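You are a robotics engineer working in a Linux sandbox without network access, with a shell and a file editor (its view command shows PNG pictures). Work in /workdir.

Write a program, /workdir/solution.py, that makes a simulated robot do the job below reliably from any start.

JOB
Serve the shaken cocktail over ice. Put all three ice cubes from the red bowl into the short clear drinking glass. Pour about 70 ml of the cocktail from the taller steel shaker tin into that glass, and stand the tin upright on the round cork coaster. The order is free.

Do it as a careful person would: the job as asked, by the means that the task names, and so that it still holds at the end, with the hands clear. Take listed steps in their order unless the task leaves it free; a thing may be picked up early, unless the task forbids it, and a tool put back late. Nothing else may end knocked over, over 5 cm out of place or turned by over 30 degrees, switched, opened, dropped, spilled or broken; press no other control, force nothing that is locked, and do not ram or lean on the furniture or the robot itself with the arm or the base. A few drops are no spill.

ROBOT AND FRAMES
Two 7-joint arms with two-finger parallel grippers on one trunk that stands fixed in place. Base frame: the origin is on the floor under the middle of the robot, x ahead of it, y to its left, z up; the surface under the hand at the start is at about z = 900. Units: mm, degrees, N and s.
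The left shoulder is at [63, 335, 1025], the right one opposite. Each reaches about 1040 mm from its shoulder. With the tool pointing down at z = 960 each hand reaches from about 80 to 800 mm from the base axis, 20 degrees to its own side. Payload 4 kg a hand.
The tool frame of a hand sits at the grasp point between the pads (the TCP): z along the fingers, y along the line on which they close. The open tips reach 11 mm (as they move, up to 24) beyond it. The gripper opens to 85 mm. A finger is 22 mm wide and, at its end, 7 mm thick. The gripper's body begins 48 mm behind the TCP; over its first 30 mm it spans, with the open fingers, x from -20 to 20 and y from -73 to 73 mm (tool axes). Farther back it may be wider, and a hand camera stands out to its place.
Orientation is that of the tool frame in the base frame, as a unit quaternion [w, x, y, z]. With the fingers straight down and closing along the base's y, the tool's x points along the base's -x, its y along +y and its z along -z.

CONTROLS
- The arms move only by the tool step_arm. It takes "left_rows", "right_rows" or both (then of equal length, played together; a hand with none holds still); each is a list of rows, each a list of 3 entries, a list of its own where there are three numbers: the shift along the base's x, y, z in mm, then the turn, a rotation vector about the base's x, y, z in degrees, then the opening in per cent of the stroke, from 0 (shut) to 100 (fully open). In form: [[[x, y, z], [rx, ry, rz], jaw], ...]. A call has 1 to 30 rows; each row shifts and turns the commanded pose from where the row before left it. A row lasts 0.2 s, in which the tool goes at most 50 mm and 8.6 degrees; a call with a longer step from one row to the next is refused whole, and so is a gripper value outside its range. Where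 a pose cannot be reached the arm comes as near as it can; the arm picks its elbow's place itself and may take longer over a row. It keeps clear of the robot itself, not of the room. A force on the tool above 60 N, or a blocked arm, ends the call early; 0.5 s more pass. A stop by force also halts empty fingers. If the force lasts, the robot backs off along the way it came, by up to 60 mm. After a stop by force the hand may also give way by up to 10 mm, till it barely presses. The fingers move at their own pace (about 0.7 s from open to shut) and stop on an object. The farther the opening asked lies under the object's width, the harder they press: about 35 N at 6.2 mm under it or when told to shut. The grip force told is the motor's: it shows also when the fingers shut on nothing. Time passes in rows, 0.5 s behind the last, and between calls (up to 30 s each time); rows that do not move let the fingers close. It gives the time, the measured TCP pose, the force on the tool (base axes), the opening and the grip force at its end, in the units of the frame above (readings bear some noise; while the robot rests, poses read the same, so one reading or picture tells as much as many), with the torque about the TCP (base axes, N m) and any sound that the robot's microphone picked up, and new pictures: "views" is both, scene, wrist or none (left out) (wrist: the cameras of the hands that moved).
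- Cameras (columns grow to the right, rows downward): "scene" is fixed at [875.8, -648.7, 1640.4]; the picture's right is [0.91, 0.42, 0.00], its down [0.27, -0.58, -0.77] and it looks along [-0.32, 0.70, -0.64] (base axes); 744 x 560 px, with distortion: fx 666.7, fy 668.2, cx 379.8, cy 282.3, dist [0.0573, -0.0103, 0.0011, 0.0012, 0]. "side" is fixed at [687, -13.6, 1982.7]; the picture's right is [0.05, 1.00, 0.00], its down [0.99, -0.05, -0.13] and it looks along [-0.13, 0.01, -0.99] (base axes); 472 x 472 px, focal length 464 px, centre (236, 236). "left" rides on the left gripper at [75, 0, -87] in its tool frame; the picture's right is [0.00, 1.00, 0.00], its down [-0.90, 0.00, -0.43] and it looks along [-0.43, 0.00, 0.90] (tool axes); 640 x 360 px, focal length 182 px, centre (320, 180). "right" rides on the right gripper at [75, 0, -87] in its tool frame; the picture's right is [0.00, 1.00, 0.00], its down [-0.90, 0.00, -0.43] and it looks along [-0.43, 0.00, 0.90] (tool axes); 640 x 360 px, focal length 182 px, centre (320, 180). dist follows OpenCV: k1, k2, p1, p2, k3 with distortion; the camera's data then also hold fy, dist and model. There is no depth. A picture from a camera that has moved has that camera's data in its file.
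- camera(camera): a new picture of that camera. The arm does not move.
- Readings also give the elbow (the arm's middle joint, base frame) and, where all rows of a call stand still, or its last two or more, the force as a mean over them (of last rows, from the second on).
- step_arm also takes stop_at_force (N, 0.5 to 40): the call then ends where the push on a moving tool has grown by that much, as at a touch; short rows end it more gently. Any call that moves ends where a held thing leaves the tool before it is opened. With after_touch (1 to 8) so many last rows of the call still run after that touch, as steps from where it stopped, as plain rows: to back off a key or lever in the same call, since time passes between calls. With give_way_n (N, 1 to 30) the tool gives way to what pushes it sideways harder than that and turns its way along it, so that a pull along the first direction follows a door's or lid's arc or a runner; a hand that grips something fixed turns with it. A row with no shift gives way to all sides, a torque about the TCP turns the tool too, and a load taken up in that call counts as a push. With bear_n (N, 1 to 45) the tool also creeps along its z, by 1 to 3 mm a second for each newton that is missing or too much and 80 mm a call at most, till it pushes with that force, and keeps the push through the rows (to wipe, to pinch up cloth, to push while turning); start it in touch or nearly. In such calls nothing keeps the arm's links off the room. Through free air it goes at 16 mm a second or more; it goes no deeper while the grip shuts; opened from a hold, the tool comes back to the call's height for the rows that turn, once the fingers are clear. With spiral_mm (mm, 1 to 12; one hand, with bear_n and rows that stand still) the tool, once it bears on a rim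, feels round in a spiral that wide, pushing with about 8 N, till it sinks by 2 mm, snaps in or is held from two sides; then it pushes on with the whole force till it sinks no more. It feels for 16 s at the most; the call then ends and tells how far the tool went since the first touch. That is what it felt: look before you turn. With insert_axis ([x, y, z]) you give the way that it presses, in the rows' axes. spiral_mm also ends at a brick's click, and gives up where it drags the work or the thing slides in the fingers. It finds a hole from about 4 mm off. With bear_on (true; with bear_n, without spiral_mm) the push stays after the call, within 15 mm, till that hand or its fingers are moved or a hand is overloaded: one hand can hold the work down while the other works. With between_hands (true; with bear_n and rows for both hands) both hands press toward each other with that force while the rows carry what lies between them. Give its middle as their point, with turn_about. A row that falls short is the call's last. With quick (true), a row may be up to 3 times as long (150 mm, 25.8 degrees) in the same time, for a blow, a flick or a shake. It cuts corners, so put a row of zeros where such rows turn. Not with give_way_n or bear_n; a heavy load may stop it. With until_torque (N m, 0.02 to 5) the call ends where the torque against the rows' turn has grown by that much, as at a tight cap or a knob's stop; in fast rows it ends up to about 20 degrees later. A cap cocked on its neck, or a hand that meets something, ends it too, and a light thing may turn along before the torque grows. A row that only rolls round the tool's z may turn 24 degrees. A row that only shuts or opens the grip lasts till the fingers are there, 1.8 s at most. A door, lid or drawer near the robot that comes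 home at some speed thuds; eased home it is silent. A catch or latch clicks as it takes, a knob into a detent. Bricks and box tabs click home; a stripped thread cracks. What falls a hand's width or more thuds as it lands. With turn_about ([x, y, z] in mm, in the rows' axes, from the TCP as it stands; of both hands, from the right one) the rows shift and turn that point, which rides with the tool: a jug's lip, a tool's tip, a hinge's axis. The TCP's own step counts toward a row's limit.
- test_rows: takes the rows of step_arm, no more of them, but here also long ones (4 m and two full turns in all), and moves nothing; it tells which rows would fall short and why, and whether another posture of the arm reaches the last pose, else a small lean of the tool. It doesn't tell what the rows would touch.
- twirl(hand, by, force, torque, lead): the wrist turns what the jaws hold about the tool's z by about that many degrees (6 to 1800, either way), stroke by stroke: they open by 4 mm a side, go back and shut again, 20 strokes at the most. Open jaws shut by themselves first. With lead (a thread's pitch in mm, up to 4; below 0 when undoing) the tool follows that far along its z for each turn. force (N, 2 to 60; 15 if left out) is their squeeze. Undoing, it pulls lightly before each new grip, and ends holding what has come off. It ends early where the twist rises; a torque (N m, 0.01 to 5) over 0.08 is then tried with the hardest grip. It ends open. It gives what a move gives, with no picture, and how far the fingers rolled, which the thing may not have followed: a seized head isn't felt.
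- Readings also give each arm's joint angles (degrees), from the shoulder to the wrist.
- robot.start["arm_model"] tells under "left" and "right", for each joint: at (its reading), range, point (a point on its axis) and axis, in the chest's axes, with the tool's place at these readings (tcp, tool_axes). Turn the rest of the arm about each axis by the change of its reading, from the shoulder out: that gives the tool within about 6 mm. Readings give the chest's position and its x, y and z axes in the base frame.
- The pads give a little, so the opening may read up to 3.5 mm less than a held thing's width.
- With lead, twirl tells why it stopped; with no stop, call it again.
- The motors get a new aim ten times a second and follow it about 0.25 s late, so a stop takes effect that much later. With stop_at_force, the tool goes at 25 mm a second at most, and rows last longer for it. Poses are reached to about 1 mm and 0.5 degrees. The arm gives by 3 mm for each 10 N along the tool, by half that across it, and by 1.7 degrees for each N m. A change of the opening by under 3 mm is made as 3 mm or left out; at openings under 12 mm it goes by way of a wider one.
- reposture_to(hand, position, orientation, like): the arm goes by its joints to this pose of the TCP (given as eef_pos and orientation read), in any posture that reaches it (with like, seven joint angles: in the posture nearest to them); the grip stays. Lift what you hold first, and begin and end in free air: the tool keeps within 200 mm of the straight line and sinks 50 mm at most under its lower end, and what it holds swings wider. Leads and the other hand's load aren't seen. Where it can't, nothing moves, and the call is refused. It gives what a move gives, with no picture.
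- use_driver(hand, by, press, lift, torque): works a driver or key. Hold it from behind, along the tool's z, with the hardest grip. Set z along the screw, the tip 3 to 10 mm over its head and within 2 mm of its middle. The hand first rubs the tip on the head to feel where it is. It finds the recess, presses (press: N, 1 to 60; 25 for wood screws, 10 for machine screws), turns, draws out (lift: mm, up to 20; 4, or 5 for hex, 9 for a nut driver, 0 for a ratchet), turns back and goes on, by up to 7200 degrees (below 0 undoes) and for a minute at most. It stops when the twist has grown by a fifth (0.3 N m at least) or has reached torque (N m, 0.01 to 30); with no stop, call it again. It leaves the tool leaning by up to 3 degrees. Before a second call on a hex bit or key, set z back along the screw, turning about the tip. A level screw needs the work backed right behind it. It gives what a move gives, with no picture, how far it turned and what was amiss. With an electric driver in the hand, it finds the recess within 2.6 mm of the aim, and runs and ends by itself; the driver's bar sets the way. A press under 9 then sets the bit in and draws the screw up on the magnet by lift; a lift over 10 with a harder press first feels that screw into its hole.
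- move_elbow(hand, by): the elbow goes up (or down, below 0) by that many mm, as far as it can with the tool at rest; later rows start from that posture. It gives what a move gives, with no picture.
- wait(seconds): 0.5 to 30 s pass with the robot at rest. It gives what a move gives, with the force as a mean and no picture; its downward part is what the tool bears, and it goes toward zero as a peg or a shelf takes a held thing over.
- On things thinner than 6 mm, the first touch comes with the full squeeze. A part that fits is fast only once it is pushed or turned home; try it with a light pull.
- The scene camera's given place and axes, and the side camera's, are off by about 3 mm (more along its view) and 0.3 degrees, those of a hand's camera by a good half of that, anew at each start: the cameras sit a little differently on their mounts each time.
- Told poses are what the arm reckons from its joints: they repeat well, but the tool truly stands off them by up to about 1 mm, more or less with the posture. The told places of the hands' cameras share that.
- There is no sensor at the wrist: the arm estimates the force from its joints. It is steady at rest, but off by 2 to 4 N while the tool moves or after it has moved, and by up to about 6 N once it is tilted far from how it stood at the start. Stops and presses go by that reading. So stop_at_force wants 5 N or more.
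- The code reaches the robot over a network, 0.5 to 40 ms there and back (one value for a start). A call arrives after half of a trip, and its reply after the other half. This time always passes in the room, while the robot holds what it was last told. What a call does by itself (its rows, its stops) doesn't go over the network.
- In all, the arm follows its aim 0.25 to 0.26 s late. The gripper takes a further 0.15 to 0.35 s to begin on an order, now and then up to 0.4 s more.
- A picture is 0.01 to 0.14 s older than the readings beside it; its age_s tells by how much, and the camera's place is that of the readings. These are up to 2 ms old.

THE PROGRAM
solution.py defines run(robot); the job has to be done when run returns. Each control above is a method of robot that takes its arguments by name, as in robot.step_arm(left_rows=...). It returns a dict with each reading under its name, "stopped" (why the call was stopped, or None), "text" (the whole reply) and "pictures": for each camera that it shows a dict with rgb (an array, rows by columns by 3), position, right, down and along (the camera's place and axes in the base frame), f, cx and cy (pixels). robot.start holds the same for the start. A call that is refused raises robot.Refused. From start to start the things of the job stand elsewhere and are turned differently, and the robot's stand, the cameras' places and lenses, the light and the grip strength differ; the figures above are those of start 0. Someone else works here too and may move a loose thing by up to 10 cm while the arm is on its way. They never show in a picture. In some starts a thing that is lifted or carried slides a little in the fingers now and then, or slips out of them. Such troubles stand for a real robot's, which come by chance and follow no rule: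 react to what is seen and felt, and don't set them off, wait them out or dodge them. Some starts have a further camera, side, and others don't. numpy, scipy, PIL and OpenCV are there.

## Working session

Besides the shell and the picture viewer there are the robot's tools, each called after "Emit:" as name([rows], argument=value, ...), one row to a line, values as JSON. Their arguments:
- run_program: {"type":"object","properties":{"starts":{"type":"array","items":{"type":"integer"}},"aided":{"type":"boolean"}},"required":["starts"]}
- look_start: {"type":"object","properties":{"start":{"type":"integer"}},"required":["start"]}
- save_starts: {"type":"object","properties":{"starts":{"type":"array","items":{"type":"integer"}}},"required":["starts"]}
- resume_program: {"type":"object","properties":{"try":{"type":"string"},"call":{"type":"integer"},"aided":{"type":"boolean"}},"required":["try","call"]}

Start 0 reads:
time: 0.0
left_eef_pos: [343.2, 153.4, 1226.2]
left_orientation: [0.0, -0.001, 1.0, 0.0]
left_ft_force: [0.0, 0.0, 0.0]
left_ft_torque: [0.0, 0.0, 0.0]
left_grip_width: 85.2
left_finger_force: 0.1
left_joint angles: [28.5, 4.6, -3.6, 68.5, 0.3, 106.9, 147.9]
left_elbow: [92.0, 319.0, 1444.2]
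right_eef_pos: [348.9, -141.4, 1226.1]
right_orientation: [0.0, 0.001, 1.0, 0.0]
right_ft_force: [0.0, 0.0, 0.0]
right_ft_torque: [0.0, 0.0, 0.0]
right_grip_width: 85.2
right_finger_force: 0.1
right_joint angles: [29.5, 6.2, -4.1, 66.7, 0.5, 107.1, 146.5]
right_elbow: [102.2, -312.1, 1443.1]
chest position: [-0.0, 0.1, 1024.8]
chest axes: [[1.0, 0.0004, 0.0], [-0.0004, 1.0, 0.0], [0.0, 0.0, 1.0]]
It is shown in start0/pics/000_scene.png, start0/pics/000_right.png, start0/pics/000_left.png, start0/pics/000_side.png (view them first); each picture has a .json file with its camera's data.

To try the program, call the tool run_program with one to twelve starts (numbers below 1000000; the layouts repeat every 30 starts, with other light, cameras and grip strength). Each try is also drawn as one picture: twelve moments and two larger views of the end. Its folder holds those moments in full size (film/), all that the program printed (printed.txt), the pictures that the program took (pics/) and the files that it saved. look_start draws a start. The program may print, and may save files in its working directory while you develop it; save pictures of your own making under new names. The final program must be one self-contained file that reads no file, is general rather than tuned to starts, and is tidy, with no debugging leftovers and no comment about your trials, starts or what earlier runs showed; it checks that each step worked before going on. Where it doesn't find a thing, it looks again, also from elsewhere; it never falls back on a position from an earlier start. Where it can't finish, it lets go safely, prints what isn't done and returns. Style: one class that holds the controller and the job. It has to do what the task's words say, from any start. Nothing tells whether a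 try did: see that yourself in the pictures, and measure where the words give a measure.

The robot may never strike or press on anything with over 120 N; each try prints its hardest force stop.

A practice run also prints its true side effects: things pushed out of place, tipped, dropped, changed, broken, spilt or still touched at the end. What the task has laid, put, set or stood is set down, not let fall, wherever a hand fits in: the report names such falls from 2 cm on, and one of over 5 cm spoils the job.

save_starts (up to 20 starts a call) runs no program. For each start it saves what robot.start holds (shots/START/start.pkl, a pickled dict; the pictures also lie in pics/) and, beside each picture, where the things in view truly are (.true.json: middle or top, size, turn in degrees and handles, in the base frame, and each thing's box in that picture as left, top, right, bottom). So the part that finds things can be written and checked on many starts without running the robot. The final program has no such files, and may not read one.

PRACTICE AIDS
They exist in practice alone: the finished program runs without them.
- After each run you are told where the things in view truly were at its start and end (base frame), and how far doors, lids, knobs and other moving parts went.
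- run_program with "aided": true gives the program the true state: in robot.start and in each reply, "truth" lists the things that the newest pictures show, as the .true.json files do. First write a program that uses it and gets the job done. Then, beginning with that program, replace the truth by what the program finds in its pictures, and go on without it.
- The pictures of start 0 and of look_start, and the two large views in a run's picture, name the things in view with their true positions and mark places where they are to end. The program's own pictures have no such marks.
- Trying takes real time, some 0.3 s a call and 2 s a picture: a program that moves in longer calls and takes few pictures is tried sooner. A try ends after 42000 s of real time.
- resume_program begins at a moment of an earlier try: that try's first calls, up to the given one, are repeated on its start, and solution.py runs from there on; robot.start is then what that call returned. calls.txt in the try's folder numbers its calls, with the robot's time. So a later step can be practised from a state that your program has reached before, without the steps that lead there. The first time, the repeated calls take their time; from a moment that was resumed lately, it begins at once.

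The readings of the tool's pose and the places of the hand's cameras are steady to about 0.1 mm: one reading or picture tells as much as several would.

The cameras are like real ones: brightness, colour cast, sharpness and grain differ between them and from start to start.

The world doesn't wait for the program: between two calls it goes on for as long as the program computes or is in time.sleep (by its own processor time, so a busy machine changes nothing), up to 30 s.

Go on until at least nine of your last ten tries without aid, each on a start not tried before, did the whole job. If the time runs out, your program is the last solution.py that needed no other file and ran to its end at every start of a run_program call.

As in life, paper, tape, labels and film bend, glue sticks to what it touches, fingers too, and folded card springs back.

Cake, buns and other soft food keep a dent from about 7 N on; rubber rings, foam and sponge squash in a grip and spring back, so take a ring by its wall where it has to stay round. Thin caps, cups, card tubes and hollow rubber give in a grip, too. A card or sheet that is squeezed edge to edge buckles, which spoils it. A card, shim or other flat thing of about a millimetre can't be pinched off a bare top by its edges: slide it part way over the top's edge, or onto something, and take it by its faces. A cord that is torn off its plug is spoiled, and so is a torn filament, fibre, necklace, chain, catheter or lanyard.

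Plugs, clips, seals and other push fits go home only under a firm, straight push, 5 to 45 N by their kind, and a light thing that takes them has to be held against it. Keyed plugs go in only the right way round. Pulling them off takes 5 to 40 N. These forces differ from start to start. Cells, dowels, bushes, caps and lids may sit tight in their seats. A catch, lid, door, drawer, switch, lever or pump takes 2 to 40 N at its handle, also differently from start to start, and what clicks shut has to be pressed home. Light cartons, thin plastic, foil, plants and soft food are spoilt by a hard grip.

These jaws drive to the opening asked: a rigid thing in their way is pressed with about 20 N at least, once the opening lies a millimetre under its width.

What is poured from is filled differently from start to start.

```bash
cd /workdir; ls -laR . | head -50; cat start0/pics/*.json | head -150; nproc; python3 --version
```

```text
.:
total 16
drwxr-xr-x  4 agent agent 4096 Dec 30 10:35 .
drwxr-xr-x 22 root  root  4096 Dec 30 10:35 ..
drwxr-xr-x  2 agent agent 4096 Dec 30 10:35 pics
drwxr-xr-x  3 agent agent 4096 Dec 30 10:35 start0

./pics:
total 8
drwxr-xr-x 2 agent agent 4096 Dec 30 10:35 .
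drwxr-xr-x 4 agent agent 4096 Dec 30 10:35 ..

./start0:
total 12
drwxr-xr-x 3 agent agent 4096 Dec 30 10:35 .
drwxr-xr-x 4 agent agent 4096 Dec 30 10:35 ..
drwxr-xr-x 2 agent agent 4096 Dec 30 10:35 pics

./start0/pics:
total 1596
drwxr-xr-x 2 agent agent   4096 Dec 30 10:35 .
drwxr-xr-x 3 agent agent   4096 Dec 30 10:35 ..
-rw-r--r-- 1 agent agent    194 Jan  1  1970 000_left.json
-rw-r--r-- 1 agent agent 324820 Jan  1  1970 000_left.png
-rw-r--r-- 1 agent agent    195 Jan  1  1970 000_right.json
-rw-r--r-- 1 agent agent 319325 Jan  1  1970 000_right.png
-rw-r--r-- 1 agent agent    273 Jan  1  1970 000_scene.json
-rw-r--r-- 1 agent agent 590365 Jan  1  1970 000_scene.png
-rw-r--r-- 1 agent agent    195 Jan  1  1970 000_side.json
-rw-r--r-- 1 agent agent 365827 Jan  1  1970 000_side.png
{"position": [268.9, 153.2, 1313.6], "right": [-0.0022, 1.0, -0.0004], "down": [0.9027, 0.0021, 0.4302], "along": [0.4302, 0.0006, -0.9027], "f": 182.5, "cx": 320.0, "cy": 180.0, "age_s": 0.023}{"position": [274.7, -141.0, 1314.0], "right": [0.0006, 1.0, -0.0008], "down": [0.9026, -0.0001, 0.4305], "along": [0.4305, -0.001, -0.9026], "f": 182.5, "cx": 320.0, "cy": 180.0, "age_s": 0.021}{"position": [875.8, -648.7, 1640.4], "right": [0.9097, 0.4153, 0.0], "down": [0.2659, -0.5824, -0.7681], "along": [-0.319, 0.6988, -0.6403], "f": 666.7, "cx": 379.8, "cy": 282.3, "fy": 668.2, "dist": [0.0573, -0.0103, 0.0011, 0.0012, 0], "model": "radial", "age_s": 0.034}{"position": [687.0, -13.6, 1982.7], "right": [0.0547, 0.9985, 0.0], "down": [0.9904, -0.0542, -0.1269], "along": [-0.1267, 0.0069, -0.9919], "f": 463.7, "cx": 236.0, "cy": 236.0, "age_s": 0.032}2
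Python 3.13.15
```

View /workdir/start0/pics/000_scene.png

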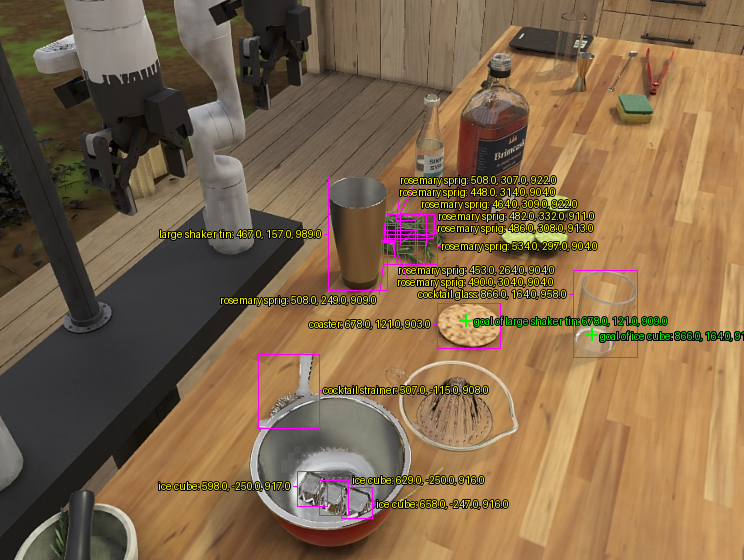

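View /workdir/start0/pics/000_right.png

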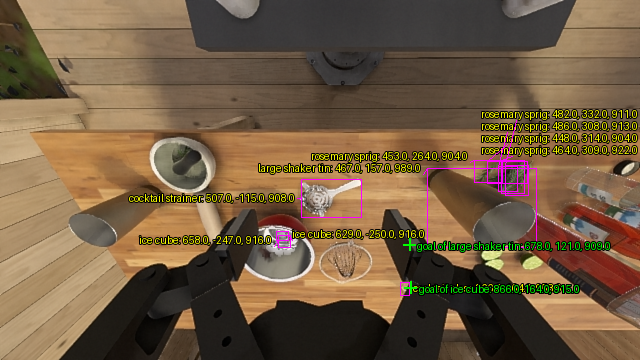

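View /workdir/start0/pics/000_left.png

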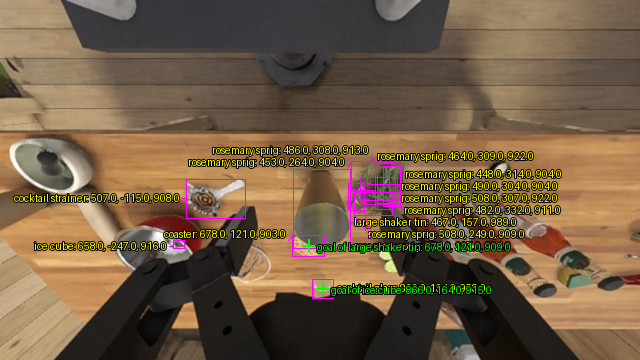

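View /workdir/start0/pics/000_side.png

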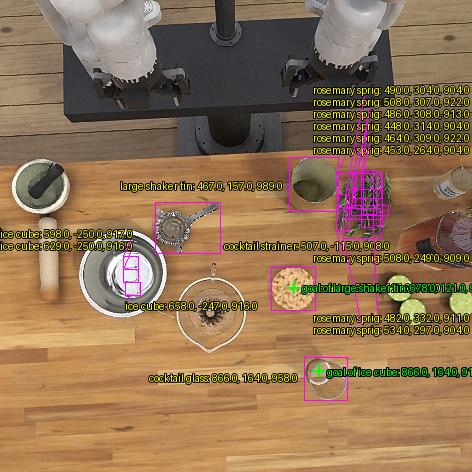

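Emit:
save_starts(starts=[0,1,2,3,4,5,6,7,8,9,10,11,12,13,14,15,16,17,18,19])

```text
shots/0: start.pkl, pics/000_scene.true.json, pics/000_right.true.json, pics/000_left.true.json, pics/000_side.true.json
shots/1: start.pkl, pics/000_scene.true.json, pics/000_right.true.json, pics/000_left.true.json, pics/000_side.true.json
shots/2: start.pkl, pics/000_scene.true.json, pics/000_right.true.json, pics/000_left.true.json, pics/000_side.true.json
shots/3: start.pkl, pics/000_scene.true.json, pics/000_right.true.json, pics/000_left.true.json, pics/000_side.true.json
shots/4: start.pkl, pics/000_scene.true.json, pics/000_right.true.json, pics/000_left.true.json, pics/000_side.true.json
shots/5: start.pkl, pics/000_scene.true.json, pics/000_right.true.json, pics/000_left.true.json, pics/000_side.true.json
shots/6: start.pkl, pics/000_scene.true.json, pics/000_right.true.json, pics/000_left.true.json, pics/000_side.true.json
shots/7: start.pkl, pics/000_scene.true.json, pics/000_right.true.json, pics/000_left.true.json, pics/000_side.true.json
shots/8: start.pkl, pics/000_scene.true.json, pics/000_right.true.json, pics/000_left.true.json, pics/000_side.true.json
shots/9: start.pkl, pics/000_scene.true.json, pics/000_right.true.json, pics/000_left.true.json, pics/000_side.true.json
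shots/10: start.pkl, pics/000_scene.true.json, pics/000_right.true.json, pics/000_left.true.json, pics/000_side.true.json
shots/11: start.pkl, pics/000_scene.true.json, pics/000_right.true.json, pics/000_left.true.json, pics/000_side.true.json
shots/12: start.pkl, pics/000_scene.true.json, pics/000_right.true.json, pics/000_left.true.json, pics/000_side.true.json
shots/13: start.pkl, pics/000_scene.true.json, pics/000_right.true.json, pics/000_left.true.json, pics/000_side.true.json
shots/14: start.pkl, pics/000_scene.true.json, pics/000_right.true.json, pics/000_left.true.json, pics/000_side.true.json
shots/15: start.pkl, pics/000_scene.true.json, pics/000_right.true.json, pics/000_left.true.json, pics/000_side.true.json
shots/16: start.pkl, pics/000_scene.true.json, pics/000_right.true.json, pics/000_left.true.json, pics/000_side.true.json
shots/17: start.pkl, pics/000_scene.true.json, pics/000_right.true.json, pics/000_left.true.json, pics/000_side.true.json
shots/18: start.pkl, pics/000_scene.true.json, pics/000_right.true.json, pics/000_left.true.json, pics/000_side.true.json
shots/19: start.pkl, pics/000_scene.true.json, pics/000_right.true.json, pics/000_left.true.json, pics/000_side.true.json
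```

Emit:
save_starts(starts=[20,21,22,23,24,25,26,27,28,29,30,31,32,33,34,35,36,37,38,39])

```text
shots/20: start.pkl, pics/000_scene.true.json, pics/000_right.true.json, pics/000_left.true.json, pics/000_side.true.json
shots/21: start.pkl, pics/000_scene.true.json, pics/000_right.true.json, pics/000_left.true.json, pics/000_side.true.json
shots/22: start.pkl, pics/000_scene.true.json, pics/000_right.true.json, pics/000_left.true.json, pics/000_side.true.json
shots/23: start.pkl, pics/000_scene.true.json, pics/000_right.true.json, pics/000_left.true.json, pics/000_side.true.json
shots/24: start.pkl, pics/000_scene.true.json, pics/000_right.true.json, pics/000_left.true.json, pics/000_side.true.json
shots/25: start.pkl, pics/000_scene.true.json, pics/000_right.true.json, pics/000_left.true.json, pics/000_side.true.json
shots/26: start.pkl, pics/000_scene.true.json, pics/000_right.true.json, pics/000_left.true.json, pics/000_side.true.json
shots/27: start.pkl, pics/000_scene.true.json, pics/000_right.true.json, pics/000_left.true.json, pics/000_side.true.json
shots/28: start.pkl, pics/000_scene.true.json, pics/000_right.true.json, pics/000_left.true.json, pics/000_side.true.json
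shots/29: start.pkl, pics/000_scene.true.json, pics/000_right.true.json, pics/000_left.true.json, pics/000_side.true.json
shots/30: start.pkl, pics/000_scene.true.json, pics/000_right.true.json, pics/000_left.true.json, pics/000_side.true.json
shots/31: start.pkl, pics/000_scene.true.json, pics/000_right.true.json, pics/000_left.true.json, pics/000_side.true.json
shots/32: start.pkl, pics/000_scene.true.json, pics/000_right.true.json, pics/000_left.true.json, pics/000_side.true.json
shots/33: start.pkl, pics/000_scene.true.json, pics/000_right.true.json, pics/000_left.true.json, pics/000_side.true.json
shots/34: start.pkl, pics/000_scene.true.json, pics/000_right.true.json, pics/000_left.true.json, pics/000_side.true.json
shots/35: start.pkl, pics/000_scene.true.json, pics/000_right.true.json, pics/000_left.true.json, pics/000_side.true.json
shots/36: start.pkl, pics/000_scene.true.json, pics/000_right.true.json, pics/000_left.true.json, pics/000_side.true.json
shots/37: start.pkl, pics/000_scene.true.json, pics/000_right.true.json, pics/000_left.true.json, pics/000_side.true.json
shots/38: start.pkl, pics/000_scene.true.json, pics/000_right.true.json, pics/000_left.true.json, pics/000_side.true.json
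shots/39: start.pkl, pics/000_scene.true.json, pics/000_right.true.json, pics/000_left.true.json, pics/000_side.true.json
```

```bash
cd /workdir; ls shots/0 shots/0/pics; cat shots/0/pics/000_scene.true.json; echo; python3 -c "
import pickle
d=pickle.load(open('shots/0/start.pkl','rb'))
for k,v in d.items():
    if k=='pictures':
        for c,p in v.items(): print(c,{a:(b if a!='rgb' else b.shape) for a,b in p.items()})
    else: print(k,':',v)
"; pip list 2>/dev/null
```

```text
shots/0:
pics
start.pkl

shots/0/pics:
000_left.json
000_left.png
000_left.true.json
000_right.json
000_right.png
000_right.true.json
000_scene.json
000_scene.png
000_scene.true.json
000_side.json
000_side.png
000_side.true.json
{"time_s": 0.0, "things": [{"name": "ice cube", "centre": [629.0, -250.0, 916.0], "size": [32.0, 28.0, 24.0], "yaw": 90.0, "tilt": 0, "foot_top_z": [904.0, 928.0], "box": [319, 480, 348, 515]}, {"name": "cocktail glass", "centre": [866.0, 164.0, 958.0], "size": [76.0, 74.0, 115.0], "yaw": 48.0, "tilt": 0, "foot_top_z": [900.0, 1015.0], "box": [573, 270, 637, 357]}, {"name": "ice cube", "centre": [658.0, -247.0, 916.0], "size": [32.0, 29.0, 24.0], "yaw": 90.0, "tilt": 0, "foot_top_z": [904.0, 928.0], "box": [341, 487, 372, 518]}, {"name": "ice cube", "centre": [598.0, -250.0, 917.0], "size": [32.0, 29.0, 25.0], "yaw": 90.0, "tilt": 0, "foot_top_z": [904.0, 929.0], "box": [297, 471, 327, 506]}, {"name": "large shaker tin", "centre": [467.0, 157.0, 989.0], "size": [94.0, 94.0, 178.0], "yaw": -92.0, "tilt": 0, "foot_top_z": [900.0, 1078.0], "box": [328, 177, 387, 290]}, {"name": "coaster", "centre": [678.0, 121.0, 903.0], "size": [100.0, 100.0, 6.0], "yaw": 29.0, "tilt": 0, "foot_top_z": [900.0, 906.0], "box": [437, 303, 500, 348]}, {"name": "rosemary sprig", "centre": [453.0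, 264.0, 904.0], "size": [91.0, 24.0, 8.0], "yaw": -30.0, "tilt": 0, "foot_top_z": [900.0, 908.0], "box": [381, 240, 394, 255]}, {"name": "rosemary sprig", "centre": [464.0, 309.0, 922.0], "size": [107.0, 24.0, 8.0], "yaw": 166.0, "tilt": 7, "foot_top_z": [912.0, 933.0], "box": [385, 217, 417, 230]}, {"name": "cocktail strainer", "centre": [507.0, -115.0, 908.0], "size": [166.0, 116.0, 17.0], "yaw": 116.0, "tilt": 180, "foot_top_z": [900.0, 917.0], "box": [258, 354, 319, 428]}, {"name": "rosemary sprig", "centre": [508.0, 249.0, 909.0], "size": [86.0, 26.0, 8.0], "yaw": -11.0, "tilt": 7, "foot_top_z": [899.0, 919.0], "box": [383, 241, 425, 264]}, {"name": "rosemary sprig", "centre": [448.0, 314.0, 904.0], "size": [91.0, 20.0, 8.0], "yaw": -53.0, "tilt": 0, "foot_top_z": [900.0, 908.0], "box": [384, 225, 395, 242]}, {"name": "rosemary sprig", "centre": [486.0, 308.0, 913.0], "size": [118.0, 24.0, 8.0], "yaw": 175.0, "tilt": 3, "foot_top_z": [906.0, 919.0], "box": [384, 223, 433, 238]}, {"name": "rosemary sprig", "centre": [508.0, 307.0, 922.0], "size": [81.0, 21.0, 8.0], "yaw": -100.0, "tilt": 18, "foot_top_z": [906.0, 939.0], "box": [400, 213, 426, 245]}, {"name": "rosemary sprig", "centre": [490.0, 304.0, 904.0], "size": [108.0, 23.0, 8.0], "yaw": -54.0, "tilt": 0, "foot_top_z": [900.0, 909.0], "box": [397, 220, 415, 253]}, {"name": "rosemary sprig", "centre": [482.0, 332.0, 911.0], "size": [118.0, 23.0, 8.0], "yaw": 174.0, "tilt": 10, "foot_top_z": [902.0, 919.0], "box": [385, 214, 434, 234]}, {"name": "rosemary sprig", "centre": [534.0, 297.0, 904.0], "size": [111.0, 22.0, 8.0], "yaw": -55.0, "tilt": 2, "foot_top_z": [899.0, 909.0], "box": [417, 229, 437, 264]}]}
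stopped : None
text : time: 0.0
left_eef_pos: [343.2, 153.4, 1226.2]
left_orientation: [0.0, -0.001, 1.0, 0.0]
left_ft_force: [0.0, 0.0, 0.0]
left_ft_torque: [0.0, 0.0, 0.0]
left_grip_width: 85.2
left_finger_force: 0.1
left_joint angles: [28.5, 4.6, -3.6, 68.5, 0.3, 106.9, 147.9]
left_elbow: [92.0, 319.0, 1444.2]
right_eef_pos: [348.9, -141.4, 1226.1]
right_orientation: [0.0, 0.001, 1.0, 0.0]
right_ft_force: [0.0, 0.0, 0.0]
right_ft_torque: [0.0, 0.0, 0.0]
right_grip_width: 85.2
right_finger_force: 0.1
right_joint angles: [29.5, 6.2, -4.1, 66.7, 0.5, 107.1, 146.5]
right_elbow: [102.2, -312.1, 1443.1]
chest position: [-0.0, 0.1, 1024.8]
chest axes: [[1.0, 0.0004, 0.0], [-0.0004, 1.0, 0.0], [0.0, 0.0, 1.0]]
time : 0.0
left_eef_pos : [343.2, 153.4, 1226.2]
left_orientation : [0.0, -0.001, 1.0, 0.0]
left_ft_force : [0.0, 0.0, 0.0]
left_ft_torque : [0.0, 0.0, 0.0]
left_grip_width : 85.2
left_finger_force : 0.1
left_joint angles : [28.5, 4.6, -3.6, 68.5, 0.3, 106.9, 147.9]
left_elbow : [92.0, 319.0, 1444.2]
right_eef_pos : [348.9, -141.4, 1226.1]
right_orientation : [0.0, 0.001, 1.0, 0.0]
right_ft_force : [0.0, 0.0, 0.0]
right_ft_torque : [0.0, 0.0, 0.0]
right_grip_width : 85.2
right_finger_force : 0.1
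right_joint angles : [29.5, 6.2, -4.1, 66.7, 0.5, 107.1, 146.5]
right_elbow : [102.2, -312.1, 1443.1]
chest position : [-0.0, 0.1, 1024.8]
chest axes : [[1.0, 0.0004, 0.0], [-0.0004, 1.0, 0.0], [0.0, 0.0, 1.0]]
scene {'position': array([ 875.8, -648.7, 1640.4]), 'right': array([0.9097, 0.4153, 0.    ]), 'down': array([ 0.2659, -0.5824, -0.7681]), 'along': array([-0.319 ,  0.6988, -0.6403]), 'f': 666.7, 'cx': 379.8, 'cy': 282.3, 'fy': 668.2, 'dist': array([ 0.0573, -0.0103,  0.0011,  0.0012,  0.    ]), 'model': 'radial', 'age_s': 0.034, 'rgb': (560, 744, 3)}
right {'position': array([ 274.7, -141. , 1314. ]), 'right': array([ 6.e-04,  1.e+00, -8.e-04]), 'down': array([ 9.026e-01, -1.000e-04,  4.305e-01]), 'along': array([ 0.4305, -0.001 , -0.9026]), 'f': 182.5, 'cx': 320.0, 'cy': 180.0, 'age_s': 0.021, 'rgb': (360, 640, 3)}
left {'position': array([ 268.9,  153.2, 1313.6]), 'right': array([-2.2e-03,  1.0e+00, -4.0e-04]), 'down': array([0.9027, 0.0021, 0.4302]), 'along': array([ 4.302e-01,  6.000e-04, -9.027e-01]), 'f': 182.5, 'cx': 320.0, 'cy': 180.0, 'age_s': 0.023, 'rgb': (360, 640, 3)}
side {'position': array([ 687. ,  -13.6, 1982.7]), 'right': array([0.0547, 0.9985, 0.    ]), 'down': array([ 0.9904, -0.0542, -0.1269]), 'along': array([-0.1267,  0.0069, -0.9919]), 'f': 463.7, 'cx': 236.0, 'cy': 236.0, 'age_s': 0.032, 'rgb': (472, 472, 3)}
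arm_model : {'left': {'at': [28.53, 4.64, -3.59, 68.5, 0.3, 106.87, 147.93], 'range': [[-175.0, 175.0], [-126.0, 126.0], [-175.0, 175.0], [2.0, 145.0], [-175.0, 175.0], [-117.0, 117.0], [-175.0, 175.0]], 'point': [[60.0, 330.0, -128.4], [62.6, 334.7, 0.0], [80.6, 332.2, 209.7], [92.1, 318.7, 419.4], [257.8, 207.5, 479.9], [343.7, 153.6, 510.7], [343.6, 153.5, 343.2]], 'axis': [[0.0, 0.0, -1.0], [0.4776, 0.8786, 0.0], [0.071, -0.0386, 0.9967], [0.5314, 0.8471, -0.0051], [0.8114, -0.5073, 0.2902], [0.5302, 0.8479, -0.0001], [-0.0001, -0.0001, -1.0]], 'slides': [False, False, False, False, False, False, False], 'tcp': [343.6, 153.5, 201.2], 'tool_axes': [[-1.0, -0.0009, 0.0001], [-0.0009, 1.0, -0.0001], [-0.0001, -0.0001, -1.0]]}, 'right': {'at': [29.5, 6.2, -4.09, 66.7, 0.51, 107.13, 146.5], 'range': [[-175.0, 175.0], [-126.0, 126.0], [-175.0, 175.0], [2.0, 145.0], [-175.0, 175.0], [-117.0, 117.0], [-175.0, 175.0]], 'point': [[60.0, -330.0, -128.4], [62.6, -334.7, 0.0], [85.6, -329.0, 209.1], [101.8, -312.5, 418.3], [264.5, -197.5, 479.7], [348.9, -141.6, 510.9], [348.9, -141.5, 343.5]], 'axis': [[0.0, 0.0, 1.0], [-0.4924, 0.8704, 0.0], [-0.094, -0.0532, -0.9941], [-0.5529, 0.8332, 0.0077], [-0.7976, -0.5265, -0.2943], [-0.5507, 0.8347, -0.0007], [-0.0002, 0.0007, 1.0]], 'slides': [False, False, False, False, False, False, False], 'tcp': [348.9, -141.6, 201.4], 'tool_axes': [[-1.0, 0.0014, -0.0002], [0.0014, 1.0, -0.0007], [0.0002, -0.0007, -1.0]]}}
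```

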